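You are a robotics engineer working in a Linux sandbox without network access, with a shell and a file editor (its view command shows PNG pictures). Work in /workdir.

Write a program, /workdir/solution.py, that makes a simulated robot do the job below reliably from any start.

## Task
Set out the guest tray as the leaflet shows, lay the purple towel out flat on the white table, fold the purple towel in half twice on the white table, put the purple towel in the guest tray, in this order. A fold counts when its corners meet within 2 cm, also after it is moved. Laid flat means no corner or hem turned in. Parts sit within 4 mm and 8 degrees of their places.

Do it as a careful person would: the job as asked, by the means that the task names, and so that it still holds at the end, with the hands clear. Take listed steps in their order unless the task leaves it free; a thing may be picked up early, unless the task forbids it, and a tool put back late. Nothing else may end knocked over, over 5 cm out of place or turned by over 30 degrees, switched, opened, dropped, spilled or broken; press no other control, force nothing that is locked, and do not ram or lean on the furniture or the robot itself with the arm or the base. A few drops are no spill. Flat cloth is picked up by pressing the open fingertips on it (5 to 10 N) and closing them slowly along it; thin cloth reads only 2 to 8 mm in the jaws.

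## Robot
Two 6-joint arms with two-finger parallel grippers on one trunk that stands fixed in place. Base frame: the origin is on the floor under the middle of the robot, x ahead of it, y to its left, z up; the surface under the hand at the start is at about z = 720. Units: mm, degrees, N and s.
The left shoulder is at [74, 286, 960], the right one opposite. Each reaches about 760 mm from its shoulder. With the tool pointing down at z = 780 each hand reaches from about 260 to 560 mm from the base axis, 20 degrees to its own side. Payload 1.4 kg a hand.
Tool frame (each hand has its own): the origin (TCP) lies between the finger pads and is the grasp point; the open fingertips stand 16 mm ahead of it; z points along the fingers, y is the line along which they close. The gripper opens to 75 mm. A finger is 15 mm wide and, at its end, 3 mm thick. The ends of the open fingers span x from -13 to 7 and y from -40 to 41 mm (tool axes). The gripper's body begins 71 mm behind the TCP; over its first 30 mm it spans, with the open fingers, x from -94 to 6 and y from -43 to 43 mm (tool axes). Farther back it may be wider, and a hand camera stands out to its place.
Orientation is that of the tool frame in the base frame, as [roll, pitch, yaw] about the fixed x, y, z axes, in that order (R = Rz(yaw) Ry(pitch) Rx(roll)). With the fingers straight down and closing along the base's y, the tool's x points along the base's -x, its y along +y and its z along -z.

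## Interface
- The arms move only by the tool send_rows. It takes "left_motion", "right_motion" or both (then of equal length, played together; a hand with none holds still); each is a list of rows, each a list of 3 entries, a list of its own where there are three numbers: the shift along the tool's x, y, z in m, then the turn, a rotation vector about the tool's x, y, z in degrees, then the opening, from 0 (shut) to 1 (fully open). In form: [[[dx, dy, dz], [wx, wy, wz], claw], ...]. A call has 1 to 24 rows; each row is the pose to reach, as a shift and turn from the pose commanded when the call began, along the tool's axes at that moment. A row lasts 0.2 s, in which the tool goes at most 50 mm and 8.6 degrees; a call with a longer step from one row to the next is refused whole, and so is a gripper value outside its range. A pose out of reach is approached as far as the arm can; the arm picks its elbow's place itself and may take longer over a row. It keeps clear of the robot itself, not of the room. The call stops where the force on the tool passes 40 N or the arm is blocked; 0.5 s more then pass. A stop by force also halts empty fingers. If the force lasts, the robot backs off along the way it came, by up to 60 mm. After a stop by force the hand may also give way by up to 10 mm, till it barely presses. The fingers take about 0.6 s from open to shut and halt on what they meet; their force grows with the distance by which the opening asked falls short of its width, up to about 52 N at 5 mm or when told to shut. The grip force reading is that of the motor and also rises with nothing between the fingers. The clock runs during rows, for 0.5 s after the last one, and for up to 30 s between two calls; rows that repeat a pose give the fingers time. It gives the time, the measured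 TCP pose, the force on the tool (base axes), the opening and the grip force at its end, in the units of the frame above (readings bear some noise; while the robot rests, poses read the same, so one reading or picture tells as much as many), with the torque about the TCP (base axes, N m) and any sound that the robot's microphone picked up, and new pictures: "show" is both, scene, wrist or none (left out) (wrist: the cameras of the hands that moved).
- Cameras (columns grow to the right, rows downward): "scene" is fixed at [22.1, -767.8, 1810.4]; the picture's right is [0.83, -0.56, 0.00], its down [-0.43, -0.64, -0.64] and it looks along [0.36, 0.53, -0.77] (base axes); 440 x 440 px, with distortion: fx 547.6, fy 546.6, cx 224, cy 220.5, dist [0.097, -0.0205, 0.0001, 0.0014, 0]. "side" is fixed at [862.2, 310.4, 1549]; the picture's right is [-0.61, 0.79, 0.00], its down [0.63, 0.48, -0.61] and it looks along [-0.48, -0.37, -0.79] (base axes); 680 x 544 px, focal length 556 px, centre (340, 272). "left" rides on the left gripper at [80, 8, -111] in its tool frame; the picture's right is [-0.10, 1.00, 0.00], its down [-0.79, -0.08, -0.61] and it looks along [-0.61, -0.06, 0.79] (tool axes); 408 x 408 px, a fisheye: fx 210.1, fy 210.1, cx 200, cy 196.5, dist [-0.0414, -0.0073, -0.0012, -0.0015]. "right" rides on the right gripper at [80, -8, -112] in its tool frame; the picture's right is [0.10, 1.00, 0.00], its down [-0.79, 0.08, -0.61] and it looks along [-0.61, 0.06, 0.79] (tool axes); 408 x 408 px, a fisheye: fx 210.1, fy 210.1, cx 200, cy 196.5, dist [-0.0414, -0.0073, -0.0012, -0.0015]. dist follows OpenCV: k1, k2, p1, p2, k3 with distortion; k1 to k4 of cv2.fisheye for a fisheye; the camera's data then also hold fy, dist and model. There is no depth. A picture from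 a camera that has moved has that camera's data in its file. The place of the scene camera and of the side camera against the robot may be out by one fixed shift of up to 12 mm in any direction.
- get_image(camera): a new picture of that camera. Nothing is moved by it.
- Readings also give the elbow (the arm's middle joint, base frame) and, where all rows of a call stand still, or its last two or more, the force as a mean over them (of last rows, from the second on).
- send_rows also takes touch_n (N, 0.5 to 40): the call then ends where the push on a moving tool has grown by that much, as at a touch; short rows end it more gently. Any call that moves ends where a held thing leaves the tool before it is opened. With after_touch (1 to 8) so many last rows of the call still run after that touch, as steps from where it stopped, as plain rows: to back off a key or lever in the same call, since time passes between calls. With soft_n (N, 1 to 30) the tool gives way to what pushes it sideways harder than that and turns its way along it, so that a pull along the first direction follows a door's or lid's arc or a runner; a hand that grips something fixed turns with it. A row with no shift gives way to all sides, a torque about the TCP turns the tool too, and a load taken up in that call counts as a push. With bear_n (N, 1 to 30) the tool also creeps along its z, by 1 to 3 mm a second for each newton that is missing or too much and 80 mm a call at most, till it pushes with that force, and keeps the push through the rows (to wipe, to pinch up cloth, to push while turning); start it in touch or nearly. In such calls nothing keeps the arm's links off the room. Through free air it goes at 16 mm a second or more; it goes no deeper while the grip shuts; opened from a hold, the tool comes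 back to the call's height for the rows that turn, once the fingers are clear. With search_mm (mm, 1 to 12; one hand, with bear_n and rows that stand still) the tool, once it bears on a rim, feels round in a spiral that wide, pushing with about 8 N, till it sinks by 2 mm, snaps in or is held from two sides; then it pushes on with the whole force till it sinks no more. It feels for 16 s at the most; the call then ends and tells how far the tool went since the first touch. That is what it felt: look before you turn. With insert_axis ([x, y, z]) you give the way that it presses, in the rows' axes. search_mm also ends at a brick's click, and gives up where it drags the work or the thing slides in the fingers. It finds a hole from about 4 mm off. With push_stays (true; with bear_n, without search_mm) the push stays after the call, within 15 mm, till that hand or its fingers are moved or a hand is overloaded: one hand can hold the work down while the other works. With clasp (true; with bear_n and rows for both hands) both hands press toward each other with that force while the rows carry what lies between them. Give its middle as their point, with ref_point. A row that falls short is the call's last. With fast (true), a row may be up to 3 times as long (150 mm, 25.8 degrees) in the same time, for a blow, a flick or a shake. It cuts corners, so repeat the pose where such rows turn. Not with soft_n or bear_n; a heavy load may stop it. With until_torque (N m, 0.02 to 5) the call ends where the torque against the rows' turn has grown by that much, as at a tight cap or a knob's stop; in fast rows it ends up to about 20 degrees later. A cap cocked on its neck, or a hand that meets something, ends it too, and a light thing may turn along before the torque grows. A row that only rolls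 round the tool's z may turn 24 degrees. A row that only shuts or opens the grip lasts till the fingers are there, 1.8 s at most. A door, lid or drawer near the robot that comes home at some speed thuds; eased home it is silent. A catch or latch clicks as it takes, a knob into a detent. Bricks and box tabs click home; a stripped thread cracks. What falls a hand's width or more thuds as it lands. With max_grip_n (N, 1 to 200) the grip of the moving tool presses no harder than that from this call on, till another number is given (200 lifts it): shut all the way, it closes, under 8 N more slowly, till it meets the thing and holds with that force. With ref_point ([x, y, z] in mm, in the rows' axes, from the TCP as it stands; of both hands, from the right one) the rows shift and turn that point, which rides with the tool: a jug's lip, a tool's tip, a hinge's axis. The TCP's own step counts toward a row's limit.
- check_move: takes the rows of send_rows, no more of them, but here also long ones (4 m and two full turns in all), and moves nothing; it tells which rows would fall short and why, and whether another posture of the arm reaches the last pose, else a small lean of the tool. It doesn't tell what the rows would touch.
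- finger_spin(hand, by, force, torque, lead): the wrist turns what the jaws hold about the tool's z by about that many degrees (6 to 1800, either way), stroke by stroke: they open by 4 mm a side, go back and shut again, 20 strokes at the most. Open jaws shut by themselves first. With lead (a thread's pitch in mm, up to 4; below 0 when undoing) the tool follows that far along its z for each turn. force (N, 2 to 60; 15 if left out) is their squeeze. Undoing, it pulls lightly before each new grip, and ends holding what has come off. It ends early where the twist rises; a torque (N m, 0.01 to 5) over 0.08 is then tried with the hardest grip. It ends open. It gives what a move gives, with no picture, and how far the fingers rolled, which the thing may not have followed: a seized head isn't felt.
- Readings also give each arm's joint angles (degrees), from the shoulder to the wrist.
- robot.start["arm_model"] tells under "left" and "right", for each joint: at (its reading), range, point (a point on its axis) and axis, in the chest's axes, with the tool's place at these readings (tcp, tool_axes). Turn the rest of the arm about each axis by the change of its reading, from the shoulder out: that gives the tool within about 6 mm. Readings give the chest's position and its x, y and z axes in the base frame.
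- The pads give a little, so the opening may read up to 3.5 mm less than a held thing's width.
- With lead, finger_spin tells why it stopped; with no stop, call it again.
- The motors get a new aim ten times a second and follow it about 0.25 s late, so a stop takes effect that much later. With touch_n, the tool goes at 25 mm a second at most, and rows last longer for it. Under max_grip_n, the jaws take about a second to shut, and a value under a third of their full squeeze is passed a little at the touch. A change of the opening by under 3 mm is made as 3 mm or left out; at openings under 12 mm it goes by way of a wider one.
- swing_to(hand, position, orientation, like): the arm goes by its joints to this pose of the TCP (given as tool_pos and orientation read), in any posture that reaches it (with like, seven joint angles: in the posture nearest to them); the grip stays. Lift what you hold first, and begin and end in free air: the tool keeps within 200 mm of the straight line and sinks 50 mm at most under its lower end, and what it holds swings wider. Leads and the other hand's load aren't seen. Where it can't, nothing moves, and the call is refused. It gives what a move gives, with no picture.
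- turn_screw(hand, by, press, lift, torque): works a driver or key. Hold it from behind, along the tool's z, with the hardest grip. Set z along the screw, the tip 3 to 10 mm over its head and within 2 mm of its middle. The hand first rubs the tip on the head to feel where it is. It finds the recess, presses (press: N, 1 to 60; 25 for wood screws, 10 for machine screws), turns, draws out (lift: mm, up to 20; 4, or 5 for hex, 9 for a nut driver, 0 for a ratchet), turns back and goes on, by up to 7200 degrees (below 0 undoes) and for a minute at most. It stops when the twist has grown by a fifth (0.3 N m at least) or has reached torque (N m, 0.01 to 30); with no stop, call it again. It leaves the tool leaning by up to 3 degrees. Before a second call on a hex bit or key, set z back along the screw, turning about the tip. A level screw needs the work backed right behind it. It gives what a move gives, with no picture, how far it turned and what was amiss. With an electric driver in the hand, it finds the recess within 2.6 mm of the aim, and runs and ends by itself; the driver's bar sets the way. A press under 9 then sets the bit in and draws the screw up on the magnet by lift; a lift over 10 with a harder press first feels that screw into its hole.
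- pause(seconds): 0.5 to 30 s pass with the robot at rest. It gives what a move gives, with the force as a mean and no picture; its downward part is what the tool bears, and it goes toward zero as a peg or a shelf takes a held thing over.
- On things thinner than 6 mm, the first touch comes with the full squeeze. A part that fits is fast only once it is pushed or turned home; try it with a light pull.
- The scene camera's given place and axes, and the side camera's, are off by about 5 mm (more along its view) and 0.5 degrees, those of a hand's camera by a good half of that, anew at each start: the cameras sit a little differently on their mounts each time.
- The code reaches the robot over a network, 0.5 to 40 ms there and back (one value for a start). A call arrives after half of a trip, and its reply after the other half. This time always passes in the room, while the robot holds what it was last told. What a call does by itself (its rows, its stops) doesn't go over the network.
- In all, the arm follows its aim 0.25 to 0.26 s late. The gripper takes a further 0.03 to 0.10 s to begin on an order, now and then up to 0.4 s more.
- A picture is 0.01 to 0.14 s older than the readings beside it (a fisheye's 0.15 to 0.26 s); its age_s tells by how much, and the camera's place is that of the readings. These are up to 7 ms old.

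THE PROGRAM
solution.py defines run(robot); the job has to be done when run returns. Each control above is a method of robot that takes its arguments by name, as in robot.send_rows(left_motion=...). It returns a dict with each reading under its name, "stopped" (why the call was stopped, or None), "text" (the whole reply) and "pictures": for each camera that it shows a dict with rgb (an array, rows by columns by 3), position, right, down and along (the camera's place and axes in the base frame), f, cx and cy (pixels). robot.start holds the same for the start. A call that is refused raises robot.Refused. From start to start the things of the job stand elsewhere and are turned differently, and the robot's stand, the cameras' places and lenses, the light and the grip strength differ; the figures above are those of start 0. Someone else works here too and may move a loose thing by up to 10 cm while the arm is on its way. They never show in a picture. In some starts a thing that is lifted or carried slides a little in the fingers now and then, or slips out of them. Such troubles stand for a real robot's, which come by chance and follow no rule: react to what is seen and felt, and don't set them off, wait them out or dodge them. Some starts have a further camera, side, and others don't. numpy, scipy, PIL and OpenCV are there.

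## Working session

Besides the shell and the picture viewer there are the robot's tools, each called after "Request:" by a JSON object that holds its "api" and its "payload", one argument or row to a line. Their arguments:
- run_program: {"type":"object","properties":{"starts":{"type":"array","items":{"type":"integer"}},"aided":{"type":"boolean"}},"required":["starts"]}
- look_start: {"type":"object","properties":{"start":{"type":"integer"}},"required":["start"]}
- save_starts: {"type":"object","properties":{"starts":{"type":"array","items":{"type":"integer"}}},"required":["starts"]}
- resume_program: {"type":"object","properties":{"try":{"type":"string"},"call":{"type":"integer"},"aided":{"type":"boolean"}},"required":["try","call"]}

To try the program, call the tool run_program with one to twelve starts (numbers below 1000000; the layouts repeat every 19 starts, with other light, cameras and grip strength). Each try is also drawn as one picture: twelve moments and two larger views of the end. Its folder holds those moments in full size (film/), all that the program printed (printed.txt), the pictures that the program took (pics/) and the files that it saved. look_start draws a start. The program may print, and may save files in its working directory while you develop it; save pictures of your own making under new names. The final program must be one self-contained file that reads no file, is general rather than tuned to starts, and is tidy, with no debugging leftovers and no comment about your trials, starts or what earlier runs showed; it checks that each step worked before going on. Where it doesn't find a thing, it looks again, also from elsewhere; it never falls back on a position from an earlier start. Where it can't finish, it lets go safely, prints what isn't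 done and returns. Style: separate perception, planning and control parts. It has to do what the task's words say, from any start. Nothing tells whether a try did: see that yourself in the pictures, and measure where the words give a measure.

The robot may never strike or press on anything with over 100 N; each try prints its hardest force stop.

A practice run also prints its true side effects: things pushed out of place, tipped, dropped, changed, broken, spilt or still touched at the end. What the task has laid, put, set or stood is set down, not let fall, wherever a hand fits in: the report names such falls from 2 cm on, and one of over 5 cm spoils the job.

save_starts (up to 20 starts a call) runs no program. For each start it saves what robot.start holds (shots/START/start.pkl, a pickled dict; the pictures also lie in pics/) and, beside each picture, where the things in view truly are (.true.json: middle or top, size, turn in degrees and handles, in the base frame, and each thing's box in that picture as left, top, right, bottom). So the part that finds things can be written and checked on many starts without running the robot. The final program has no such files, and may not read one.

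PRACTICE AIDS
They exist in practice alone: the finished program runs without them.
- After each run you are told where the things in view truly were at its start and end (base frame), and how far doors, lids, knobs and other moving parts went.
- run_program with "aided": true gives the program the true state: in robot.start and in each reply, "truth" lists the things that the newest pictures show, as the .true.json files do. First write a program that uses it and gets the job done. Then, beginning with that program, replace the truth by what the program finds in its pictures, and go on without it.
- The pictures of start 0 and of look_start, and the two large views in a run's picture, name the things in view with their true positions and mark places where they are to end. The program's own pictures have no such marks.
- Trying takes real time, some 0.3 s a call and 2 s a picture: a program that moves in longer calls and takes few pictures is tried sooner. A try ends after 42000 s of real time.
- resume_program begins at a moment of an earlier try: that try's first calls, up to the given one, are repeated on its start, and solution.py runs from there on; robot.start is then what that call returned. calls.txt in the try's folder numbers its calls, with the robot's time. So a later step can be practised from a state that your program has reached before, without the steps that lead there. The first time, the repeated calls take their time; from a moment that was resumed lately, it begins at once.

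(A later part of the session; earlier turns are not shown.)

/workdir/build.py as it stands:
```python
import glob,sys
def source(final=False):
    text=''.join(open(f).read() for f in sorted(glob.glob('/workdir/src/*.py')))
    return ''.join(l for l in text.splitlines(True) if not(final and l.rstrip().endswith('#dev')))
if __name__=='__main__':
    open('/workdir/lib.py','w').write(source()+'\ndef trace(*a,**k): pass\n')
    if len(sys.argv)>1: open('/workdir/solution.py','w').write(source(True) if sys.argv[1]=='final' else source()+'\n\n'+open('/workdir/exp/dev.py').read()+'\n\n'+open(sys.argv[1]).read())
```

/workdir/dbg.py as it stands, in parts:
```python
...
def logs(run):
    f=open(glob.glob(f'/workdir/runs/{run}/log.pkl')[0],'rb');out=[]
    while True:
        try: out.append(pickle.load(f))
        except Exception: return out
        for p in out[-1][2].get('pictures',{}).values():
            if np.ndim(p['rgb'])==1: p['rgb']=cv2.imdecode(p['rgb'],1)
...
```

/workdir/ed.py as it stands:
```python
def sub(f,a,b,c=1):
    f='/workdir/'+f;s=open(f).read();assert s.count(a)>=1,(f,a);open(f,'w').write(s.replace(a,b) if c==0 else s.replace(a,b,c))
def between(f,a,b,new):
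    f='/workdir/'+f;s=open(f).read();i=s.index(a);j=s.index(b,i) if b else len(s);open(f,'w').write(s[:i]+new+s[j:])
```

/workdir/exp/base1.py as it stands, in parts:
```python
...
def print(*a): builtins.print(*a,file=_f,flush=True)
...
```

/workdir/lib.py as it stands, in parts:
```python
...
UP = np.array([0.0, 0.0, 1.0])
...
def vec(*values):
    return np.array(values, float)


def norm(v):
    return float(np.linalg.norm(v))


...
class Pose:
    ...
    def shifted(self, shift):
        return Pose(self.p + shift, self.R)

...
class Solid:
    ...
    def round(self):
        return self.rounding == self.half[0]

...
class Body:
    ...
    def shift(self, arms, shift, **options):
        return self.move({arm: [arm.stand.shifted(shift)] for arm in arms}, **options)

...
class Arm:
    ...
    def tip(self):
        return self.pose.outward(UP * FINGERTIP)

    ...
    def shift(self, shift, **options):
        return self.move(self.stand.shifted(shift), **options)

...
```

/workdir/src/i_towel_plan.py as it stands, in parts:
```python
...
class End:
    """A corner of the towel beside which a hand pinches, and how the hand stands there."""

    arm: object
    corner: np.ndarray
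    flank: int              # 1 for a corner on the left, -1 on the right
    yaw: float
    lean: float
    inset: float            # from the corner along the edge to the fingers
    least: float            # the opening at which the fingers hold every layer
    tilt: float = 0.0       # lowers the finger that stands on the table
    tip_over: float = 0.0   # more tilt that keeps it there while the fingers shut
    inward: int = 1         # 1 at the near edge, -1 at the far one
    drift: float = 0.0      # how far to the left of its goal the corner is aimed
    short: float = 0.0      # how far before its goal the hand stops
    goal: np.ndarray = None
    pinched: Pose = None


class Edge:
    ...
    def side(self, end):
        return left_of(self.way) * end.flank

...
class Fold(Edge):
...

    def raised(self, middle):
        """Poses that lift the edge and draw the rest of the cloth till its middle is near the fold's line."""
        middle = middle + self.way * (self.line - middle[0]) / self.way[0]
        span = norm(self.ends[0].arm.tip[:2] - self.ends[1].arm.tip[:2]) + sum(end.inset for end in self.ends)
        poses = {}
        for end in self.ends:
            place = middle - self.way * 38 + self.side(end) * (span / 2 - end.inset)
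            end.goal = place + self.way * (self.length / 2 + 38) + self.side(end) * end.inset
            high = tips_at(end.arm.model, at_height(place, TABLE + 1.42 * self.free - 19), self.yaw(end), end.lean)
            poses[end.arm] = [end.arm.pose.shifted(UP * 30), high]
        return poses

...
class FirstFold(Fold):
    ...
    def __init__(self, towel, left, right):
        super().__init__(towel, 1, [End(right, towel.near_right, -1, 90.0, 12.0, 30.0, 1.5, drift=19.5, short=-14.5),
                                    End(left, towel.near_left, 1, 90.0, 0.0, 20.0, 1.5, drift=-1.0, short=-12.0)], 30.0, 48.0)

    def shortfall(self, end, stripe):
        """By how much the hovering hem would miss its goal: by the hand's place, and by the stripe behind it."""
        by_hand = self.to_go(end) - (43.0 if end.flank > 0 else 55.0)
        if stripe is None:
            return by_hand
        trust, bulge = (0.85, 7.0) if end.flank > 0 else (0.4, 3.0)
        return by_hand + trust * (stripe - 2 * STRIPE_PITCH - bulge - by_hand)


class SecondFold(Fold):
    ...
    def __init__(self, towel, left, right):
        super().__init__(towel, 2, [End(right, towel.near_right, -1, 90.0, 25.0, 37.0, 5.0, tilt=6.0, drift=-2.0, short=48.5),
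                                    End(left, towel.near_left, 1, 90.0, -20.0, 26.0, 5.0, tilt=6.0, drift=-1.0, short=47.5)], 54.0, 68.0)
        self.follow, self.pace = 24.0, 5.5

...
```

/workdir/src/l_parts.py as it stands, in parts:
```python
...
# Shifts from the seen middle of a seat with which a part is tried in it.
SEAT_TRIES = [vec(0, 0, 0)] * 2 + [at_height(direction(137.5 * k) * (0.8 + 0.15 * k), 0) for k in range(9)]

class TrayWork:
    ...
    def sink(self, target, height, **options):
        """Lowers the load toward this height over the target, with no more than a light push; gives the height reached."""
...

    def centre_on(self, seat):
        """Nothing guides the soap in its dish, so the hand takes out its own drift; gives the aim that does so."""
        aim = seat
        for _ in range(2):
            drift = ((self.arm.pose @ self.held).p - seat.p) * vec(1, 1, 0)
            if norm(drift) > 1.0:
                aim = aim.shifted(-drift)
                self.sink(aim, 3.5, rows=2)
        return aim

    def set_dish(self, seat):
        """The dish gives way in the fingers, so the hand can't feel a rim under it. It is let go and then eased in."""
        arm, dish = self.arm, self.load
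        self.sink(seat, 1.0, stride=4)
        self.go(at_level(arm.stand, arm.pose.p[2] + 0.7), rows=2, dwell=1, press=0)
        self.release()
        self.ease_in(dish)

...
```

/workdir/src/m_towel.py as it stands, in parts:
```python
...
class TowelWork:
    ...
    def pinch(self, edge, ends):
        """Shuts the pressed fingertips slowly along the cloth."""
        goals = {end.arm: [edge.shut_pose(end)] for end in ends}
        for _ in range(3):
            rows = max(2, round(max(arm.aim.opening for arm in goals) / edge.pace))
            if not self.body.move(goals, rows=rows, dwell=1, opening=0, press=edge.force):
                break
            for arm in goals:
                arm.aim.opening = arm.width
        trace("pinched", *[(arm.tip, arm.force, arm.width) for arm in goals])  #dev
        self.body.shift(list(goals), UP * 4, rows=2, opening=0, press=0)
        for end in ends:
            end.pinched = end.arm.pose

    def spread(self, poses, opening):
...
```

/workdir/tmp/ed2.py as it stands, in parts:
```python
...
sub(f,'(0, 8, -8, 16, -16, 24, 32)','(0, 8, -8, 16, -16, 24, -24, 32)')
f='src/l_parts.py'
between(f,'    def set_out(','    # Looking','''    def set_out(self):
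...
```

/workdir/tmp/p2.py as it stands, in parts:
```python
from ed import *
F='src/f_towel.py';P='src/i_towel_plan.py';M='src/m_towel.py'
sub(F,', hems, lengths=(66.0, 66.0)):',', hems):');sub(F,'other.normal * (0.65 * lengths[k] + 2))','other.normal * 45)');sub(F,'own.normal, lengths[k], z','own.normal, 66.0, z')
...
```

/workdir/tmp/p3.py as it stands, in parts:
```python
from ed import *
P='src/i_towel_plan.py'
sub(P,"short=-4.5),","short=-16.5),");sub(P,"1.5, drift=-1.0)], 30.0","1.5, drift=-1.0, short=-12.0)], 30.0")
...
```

View /workdir/tmp/a.png

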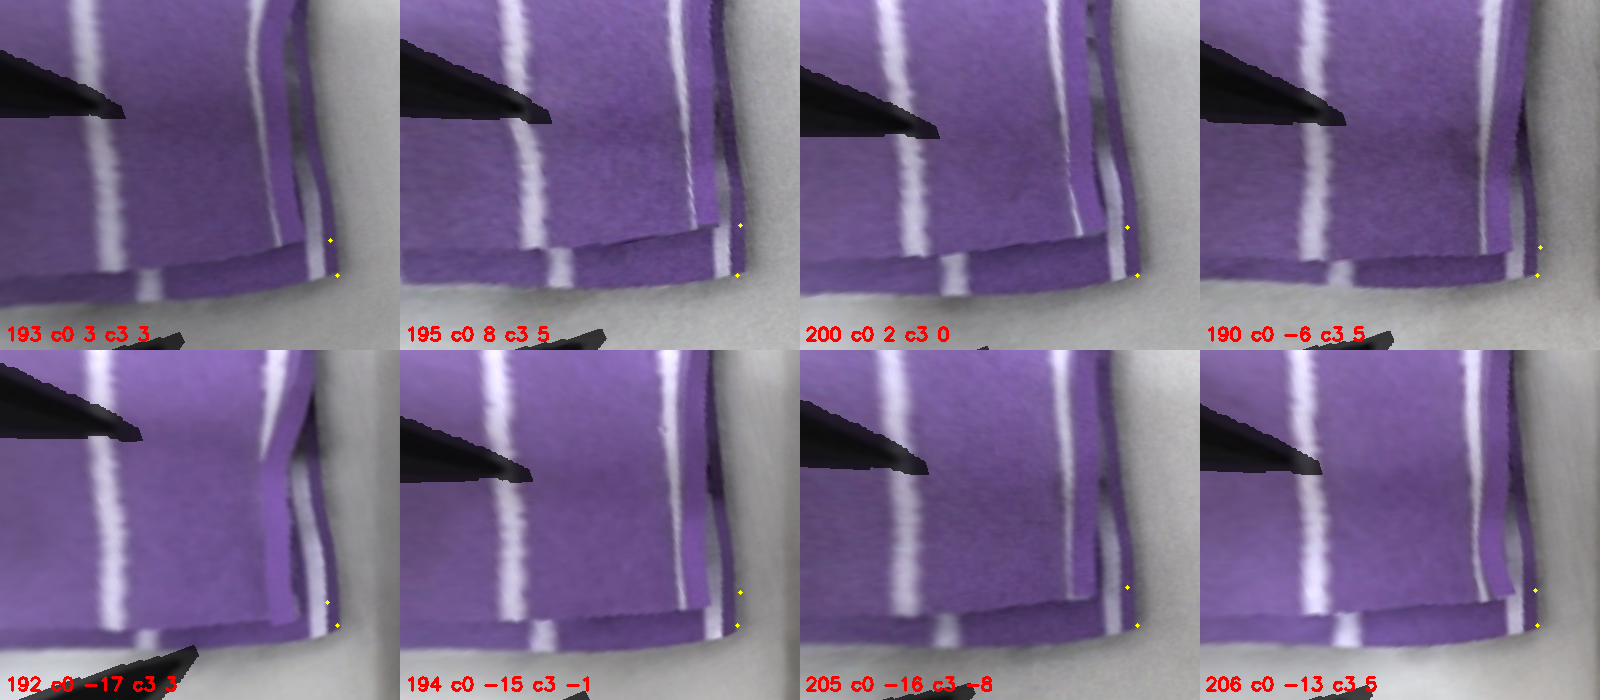

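```bash
cd /workdir; awk '/plan lid/{f=1} /variant/{f=0} f' runs/051_start193/out.txt | grep -v "ease" | cut -c1-170 | head -60; grep -n "LID\b\|Part(" src/*.py | head -20
```

```text
#221 t=362 w=1220 plan lid hand -56 0 62.0 to [428,-376,784] 0 0
#223 t=371 w=1232   watch lid [18,-14,0] | err [0,-2,0] seat [-192,-94,-56] tilt 0
#225 t=373 w=1239   watch lid [-8,-3,0] | err [-1,-2,0] seat [-192,-94,-56] tilt 0
#228 t=377 w=1252 shut 47.5 [18,-9,19] | err [0,-2,0] seat [-193,-94,-56] tilt 0
#232 t=383 w=1277   load 64 71 [-14,-1,179] bias [0,0,0] | err [0,0,0] seat [-1,1,38] tilt 1
#234 t=385 w=1285   load 71 71 [-13,1,177] bias [0,0,0] | err [1,-1,0] seat [-3,1,14] tilt 1
#237 t=390 w=1304 down 5.6 [-12,6] [1,-1,8]
#239 t=391 w=1310   load 66 71 [-15,0,179] bias [0,0,0] | err [0,-2,0] seat [-7,3,6] tilt 2
#242 t=397 w=1330 down 4.2 [2,4] [0,0,4]
#244 t=398 w=1336   load 66 71 [-13,-1,176] bias [0,0,0] | err [0,-1,1] seat [-5,2,8] tilt 1
#249 t=406 w=1363 down 4.7 [-7,4] [3,-1,7]
#251 t=407 w=1370   load 66 71 [-15,-1,178] bias [0,0,0] | err [1,0,1] seat [-3,1,12] tilt 1
#256 t=416 w=1401 down 5.7 [-12,6] [-2,-1,6]
#258 t=417 w=1410   load 64 71 [-14,-1,178] bias [0,0,0] | err [1,0,0] seat [-7,4,8] tilt 2
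#261 t=422 w=1433 down 4.1 [28,-3] [2,0,3]
#263 t=423 w=1441   load 65 70 [-17,0,181] bias [0,0,0] | err [0,-1,0] seat [-3,1,8] tilt 1
#266 t=428 w=1461 down 5.6 [-23,12] [-1,0,5]
#268 t=430 w=1467   load 58 70 [-18,0,182] bias [0,0,0] | err [0,-1,-1] seat [-5,4,8] tilt 2
#273 t=438 w=1500 down 4.9 [-1,0] [0,-2,7]
#275 t=439 w=1507   load 66 70 [-13,1,177] bias [0,0,0] | err [1,0,1] seat [-6,2,8] tilt 2
#280 t=447 w=1539 down 4.4 [-7,8] [0,-1,5]
#282 t=449 w=1548   load 64 70 [-15,-1,179] bias [0,0,0] | err [1,-1,0] seat [-4,1,6] tilt 1
#285 t=454 w=1568 down 5.6 [-8,7] [-1,0,6]
#287 t=455 w=1575   load 63 70 [-16,-1,179] bias [0,0,0] | err [0,-1,0] seat [-7,4,8] tilt 2
#290 t=460 w=1596 down 5.6 [-23,-2] [-1,0,6]
#292 t=462 w=1603   load 65 71 [-12,0,176] bias [0,0,0] | err [0,-2,1] seat [-6,0,8] tilt 2
#296 t=468 w=1629 down 4.4 [17,10] [-1,0,4]
#297 t=469 w=1635 TROUBLE the lid doesn't go into its place
#300 t=473 w=1654   load 72 72 [-10,1,177] bias [0,0,0] | err [0,-2,1] seat [-44,-165,-24] tilt 1
#301 t=476 w=1664 down 0.8 [3,-13] [-2,-1,6]
#302 t=477 w=1668 open 61.6 | err [1,-2,1] seat [-46,-163,-56] tilt 0
#309 t=492 w=1706   locate shampoo bottle as_before 41 [461,-322,734]
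#309 t=492 w=1706   seat shampoo bottle [5,18,0] 0.0 0
#309 t=492 w=1706   locate conditioner bottle as_before 52 [397,-322,734]
#309 t=492 w=1706   seat conditioner bottle [3,15,0] 0.0 -1
#309 t=492 w=1706   locate body wash bottle as_before 28 [332,-322,734]
#309 t=492 w=1706   seat body wash bottle [-5,18,0] 0.0 1
#309 t=492 w=1706   locate lotion bottle as_before 21 [267,-322,734]
#309 t=492 w=1706   locate lotion bottle standing 30 [267,-322,734]
#309 t=492 w=1706   seat lotion bottle [-11,20,0] 0.0 0
#309 t=492 w=1707   locate soap as_before 34 [302,-376,737]
#309 t=492 w=1707   seat soap [7,6,-17] 2.0 0
#309 t=492 w=1707   locate lid as_before 48 [383,-541,729]
#309 t=492 w=1708   locate lid standing 58 [383,-541,729]
#309 t=492 w=1710   locate lid toppled 69 [383,-541,729]
#309 t=492 w=1710   locate jar as_before 68 [429,-375,734]
#309 t=492 w=1710   seat jar [7,15,0] 0.0 2
#310 t=492 w=1735 plan lid hand -43 0 62.0 to [428,-376,784] 0 0
#312 t=504 w=1745   watch lid [2,4,0] | err [0,-2,1] seat [-46,-163,-56] tilt 0
#314 t=506 w=1751   watch lid [5,2,0] | err [1,-2,1] seat [-46,-163,-56] tilt 0
#319 t=513 w=1768 shut 47.9 [-12,-4,13] | err [0,-3,1] seat [-45,-162,-56] tilt 0
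#323 t=519 w=1791   load 65 74 [6,1,197] bias [0,0,0] | err [1,0,-1] seat [0,-4,36] tilt 1
#325 t=521 w=1802   load 70 75 [10,2,193] bias [0,0,0] | err [1,-1,1] seat [-4,2,16] tilt 0
#330 t=529 w=1829 down 2.5 [34,3] [0,0,4]
#331 t=530 w=1835 down 2.5 [34,8] [1,-1,7]
#332 t=531 w=1838 open 61.9 | err [2,1,3] seat [0,0,0] tilt 0
#336 t=538 w=1857 check 109 127 | err [3,1,3] seat [-1,0,0] tilt 0
#336 t=538 w=1857   seat lid [10,-14,-9] 2.9 -59
#340 t=547 w=1879   locate shampoo bottle as_before 49 [461,-322,734]
#340 t=547 w=1879   seat shampoo bottle [10,16,0] 0.0 -3
src/b_shapes_parts.py:48:LID = Shape((24.5, 24.5), 24.5, 18.0, (("colour", ((6, 0), (17, 0), (18, 1))),), (0.0, 0.0, 21.0), 49.0, (72.0, 62.0))
src/b_shapes_parts.py:81:    dish = Part("soap dish", DISH, at_height(DISH_FRAME, TRAY_FLOOR), 5.0)
src/b_shapes_parts.py:82:    jar = Part("jar", JAR, at_height(JAR_RING, TRAY_FLOOR), 12.0)
src/b_shapes_parts.py:83:    return [Part("shampoo bottle", BOTTLE, rings[0], 14.0, 106, (20, 0.28)),
src/b_shapes_parts.py:84:            Part("conditioner bottle", BOTTLE, rings[1], 14.0, 218, (24, 0.28)),
src/b_shapes_parts.py:85:            Part("body wash bottle", BOTTLE, rings[2], 14.0, 20, (8, 0.42)),
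src/b_shapes_parts.py:86:            Part("lotion bottle", BOTTLE, rings[3], 14.0, 343, (22, 0.2)),
src/b_shapes_parts.py:87:            dish, Part("soap", SOAP, dish.seat + UP * 5, 11.0, 52, (8, 0.35), dish),
src/b_shapes_parts.py:88:            jar, Part("lid", LID, jar.seat + UP * 49.5, 6.5, 35, (8, 0.22), jar)]
src/e_parts.py:165:        elif part.shape is LID:
```

```bash
cd /workdir; python - <<'E'
from ed import *
sub('src/l_parts.py','(0.8 + 0.15 * k), 0) for k in range(9)]','(0.9 + 0.25 * k), 0) for k in range(11)]')
between('src/l_parts.py','    def centre_on(self, seat):','    def set_dish(','''    def centre_on(self, seat):
        """Nothing guides the soap in its dish, so the hand takes out its own drift; gives the aim that does so."""
        drift = ((self.arm.pose @ self.held).p - seat.p) * vec(1, 1, 0)
        if norm(drift) < 1.0:
            return seat
        aim = seat.shifted(-0.7 * drift)
        self.sink(aim, 3.5, rows=2)
        return aim

''')
E
cat ed.py; sed -n '/def centre_on/,/def ease_in/p' src/l_parts.py; python - <<'E'
import re,glob,collections
c=collections.defaultdict(list)
for fn in sorted(glob.glob('/workdir/runs/0[45][51]_start*/out.txt')):
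    if not re.search('045|051',fn): continue
    name=None;n=0
    for l in open(fn):
        m=re.search(r'plan (.*?) hand',l)
        if m: name=m[1];n=0
        if '  load ' in l: n+=1
        if ' open ' in l and name and 'err' in l: c[name].append(n-1);name=None
for k,v in c.items(): print(k,v)
E
```

```text
def sub(f,a,b,c=1):
    f='/workdir/'+f;s=open(f).read();assert s.count(a)>=1,(f,a);open(f,'w').write(s.replace(a,b) if c==0 else s.replace(a,b,c))
def between(f,a,b,new):
    f='/workdir/'+f;s=open(f).read();i=s.index(a);j=s.index(b,i) if b else len(s);open(f,'w').write(s[:i]+new+s[j:])
    def centre_on(self, seat):
        """Nothing guides the soap in its dish, so the hand takes out its own drift; gives the aim that does so."""
        drift = ((self.arm.pose @ self.held).p - seat.p) * vec(1, 1, 0)
        if norm(drift) < 1.0:
            return seat
        aim = seat.shifted(-0.7 * drift)
        self.sink(aim, 3.5, rows=2)
        return aim

    def set_dish(self, seat):
        """The dish gives way in the fingers, so the hand can't feel a rim under it. It is let go and then eased in."""
        arm, dish = self.arm, self.load
        self.sink(seat, 1.0, stride=4)
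        self.go(at_level(arm.stand, arm.pose.p[2] + 0.7), rows=2, dwell=1, press=0)
        self.release()
        self.ease_in(dish)

    def ease_in(self, dish):
shampoo bottle [1, 1, 1, 1, 1, 1, 1, 1, 1, 1, 1, 1, 1, 1, 1, 1, 1, 1, 1, 1, 1, 1, 1, 1]
conditioner bottle [1, 1, 1, 1, 1, 1, 1, 1, 1, 1, 1, 1, 1, 1, 1, 1, 1, 1, 1, 1, 1, 1, 1, 1]
body wash bottle [1, 1, 1, 1, 1, 1, 3, 1, 1, 2, 1, 1, 1, 0, 1, 1, 1, 1, 1, 2, 2, 1, 1, 1, 1]
lotion bottle [1, 1, 1, 1, 1, 1, 1, 1, 1, 1, 1, 2, 1, 1, 1, 1, 1, 1, 1, 1, 1, 1, 1, 1]
soap dish [1, 1, 1, 1, 1, 1, 1, 1, 1, 1, 1, 1, 1, 1, 1, 1, 1, 1, 1, 1, 1, 1, 1, 1, 1, 1]
soap [1, 1, 1, 1, 1, 1, 1, 1, 1, 1, 1, 1, 1, 1, 1, 1, 1, 1, 1, 1, 0, 1, 1, 1, 1]
jar [1, 1, 1, 1, 1, 1, 3, 1, 1, 1, 2, 1, 1, 1, 3, 3, 1, 1, 1, 2, 2, 1, 1, 1]
lid [1, 3, 1, 1, 1, 1, 2, 2, 1, 1, 1, 1, 2, 1, 1, 2, 12, 1, 1, 1, 1, 1, 1, 1, 1, 1]
```

```bash
cd /workdir; python - <<'E'
from ed import *
sub('src/i_towel_plan.py','''    goal: np.ndarray = None
    pinched: Pose = None
''','''    goal: np.ndarray = None
    spot: np.ndarray = None  # where the fingertips have shut
    pinched: Pose = None     # the hand's pose once it no longer presses there
''')
sub('src/i_towel_plan.py','drift=19.5, short=-14.5','drift=18.0, short=-14.5')
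sub('src/i_towel_plan.py','''    def shortfall(self, end, stripe):''','''    def raised(self, middle):
        """Allows for where the right hand has pinched, and for its tuck: a thick one springs out as it opens."""
        end = self.ends[0]
        end.inset = (end.corner - end.spot) @ self.side(end)
        end.drift += 0.6 * end.arm.width
        return super().raised(middle)

    def shortfall(self, end, stripe):''')
sub('src/i_towel_plan.py','short=48.5','short=50.0')
sub('src/i_towel_plan.py','short=47.5','short=49.0')
sub('src/m_towel.py','''        self.body.shift(list(goals), UP * 4, rows=2, opening=0, press=0)
        for end in ends:
            end.pinched = end.arm.pose
''','''        spots = [end.arm.tip[:2] for end in ends]
        self.body.shift(list(goals), UP * 4, rows=2, opening=0, press=0)
        for end, spot in zip(ends, spots):
            end.spot, end.pinched = spot, end.arm.pose
''')
E
python - <<'E'
import re,glob
from dbg import *
for d in sorted(glob.glob('/workdir/runs/051_start*')):
    out=open(d+'/out.txt').read();m=re.search(r'#(\d+) \S+ \S+ pinched',out);n=int(m[1]);log=logs(d.split('/')[-1])
    print(d[-3:],[round(log[k][2].get('right_gripper_width',-1),1) for k in range(n,n+3)],end='; ')
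E
python build.py exp/whole.py; NOPARTS=1 python dry.py 0 3 5 7 | grep -E "=====|CRASH|TROUBLE|STOPPED|DONE"
```

```text
190 [8.1, 3.9, 3.9]; 191 [3.7, 3.7, 3.7]; 192 [4.2, 4.0, 3.8]; 193 [8.3, 4.0, 4.0]; 194 [7.8, 4.1, 3.8]; 195 [4.0, 4.0, 3.8]; 197 [3.9, 3.8, 3.6]; 199 [7.8, 4.1, 3.9]; 200 [4.0, 4.0, 4.0]; 205 [7.5, 4.0, 4.0]; 206 [4.2, 3.8, 3.8]; 208 [5.1, 3.8, 3.8]; ===== 0
#169 t=233 w=14 DONE
===== 3
#170 t=241 w=14 DONE
===== 5
#181 t=253 w=17 DONE
===== 7
#181 t=252 w=17 DONE
```

```bash
cd /workdir; python - <<'E'
from ed import *
sub('src/i_towel_plan.py','''    spot: np.ndarray = None  # where the fingertips have shut
    pinched: Pose = None     # the hand's pose once it no longer presses there
''','''    spot: np.ndarray = None  # where the pressed fingertips have shut,
    tuck: float = 0.0       # how wide the tuck between them was then,
    pinched: Pose = None    # and the hand's pose once it no longer pressed
''')
sub('src/i_towel_plan.py','''and for its tuck: a thick one springs out as it opens."""''','''and for its tuck: a wide one leaves the corner farther out."""''')
sub('src/i_towel_plan.py','0.6 * end.arm.width','0.6 * end.tuck')
sub('src/m_towel.py','''        spots = [end.arm.tip[:2] for end in ends]
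        self.body.shift(list(goals), UP * 4, rows=2, opening=0, press=0)
        for end, spot in zip(ends, spots):
            end.spot, end.pinched = spot, end.arm.pose
''','''        for end in ends:
            end.spot, end.tuck = end.arm.tip[:2], end.arm.width
        self.body.shift(list(goals), UP * 4, rows=2, opening=0, press=0)
        for end in ends:
            end.pinched = end.arm.pose
''')
sub('src/i_towel_plan.py','0.6 * end.tuck','0.6 * min(end.tuck, 9.0)')
E
python build.py exp/whole.py; NOPARTS=1 python dry.py 0 3 5 7 | grep -E "=====|CRASH|TROUBLE|STOPPED|DONE"; python -c "print([(k,k%19) for k in range(209,228)])"
```

```text
===== 0
#168 t=232 w=13 DONE
===== 3
#170 t=241 w=16 DONE
===== 5
#181 t=253 w=18 DONE
===== 7
#181 t=252 w=17 DONE
[(209, 0), (210, 1), (211, 2), (212, 3), (213, 4), (214, 5), (215, 6), (216, 7), (217, 8), (218, 9), (219, 10), (220, 11), (221, 12), (222, 13), (223, 14), (224, 15), (225, 16), (226, 17), (227, 18)]
```

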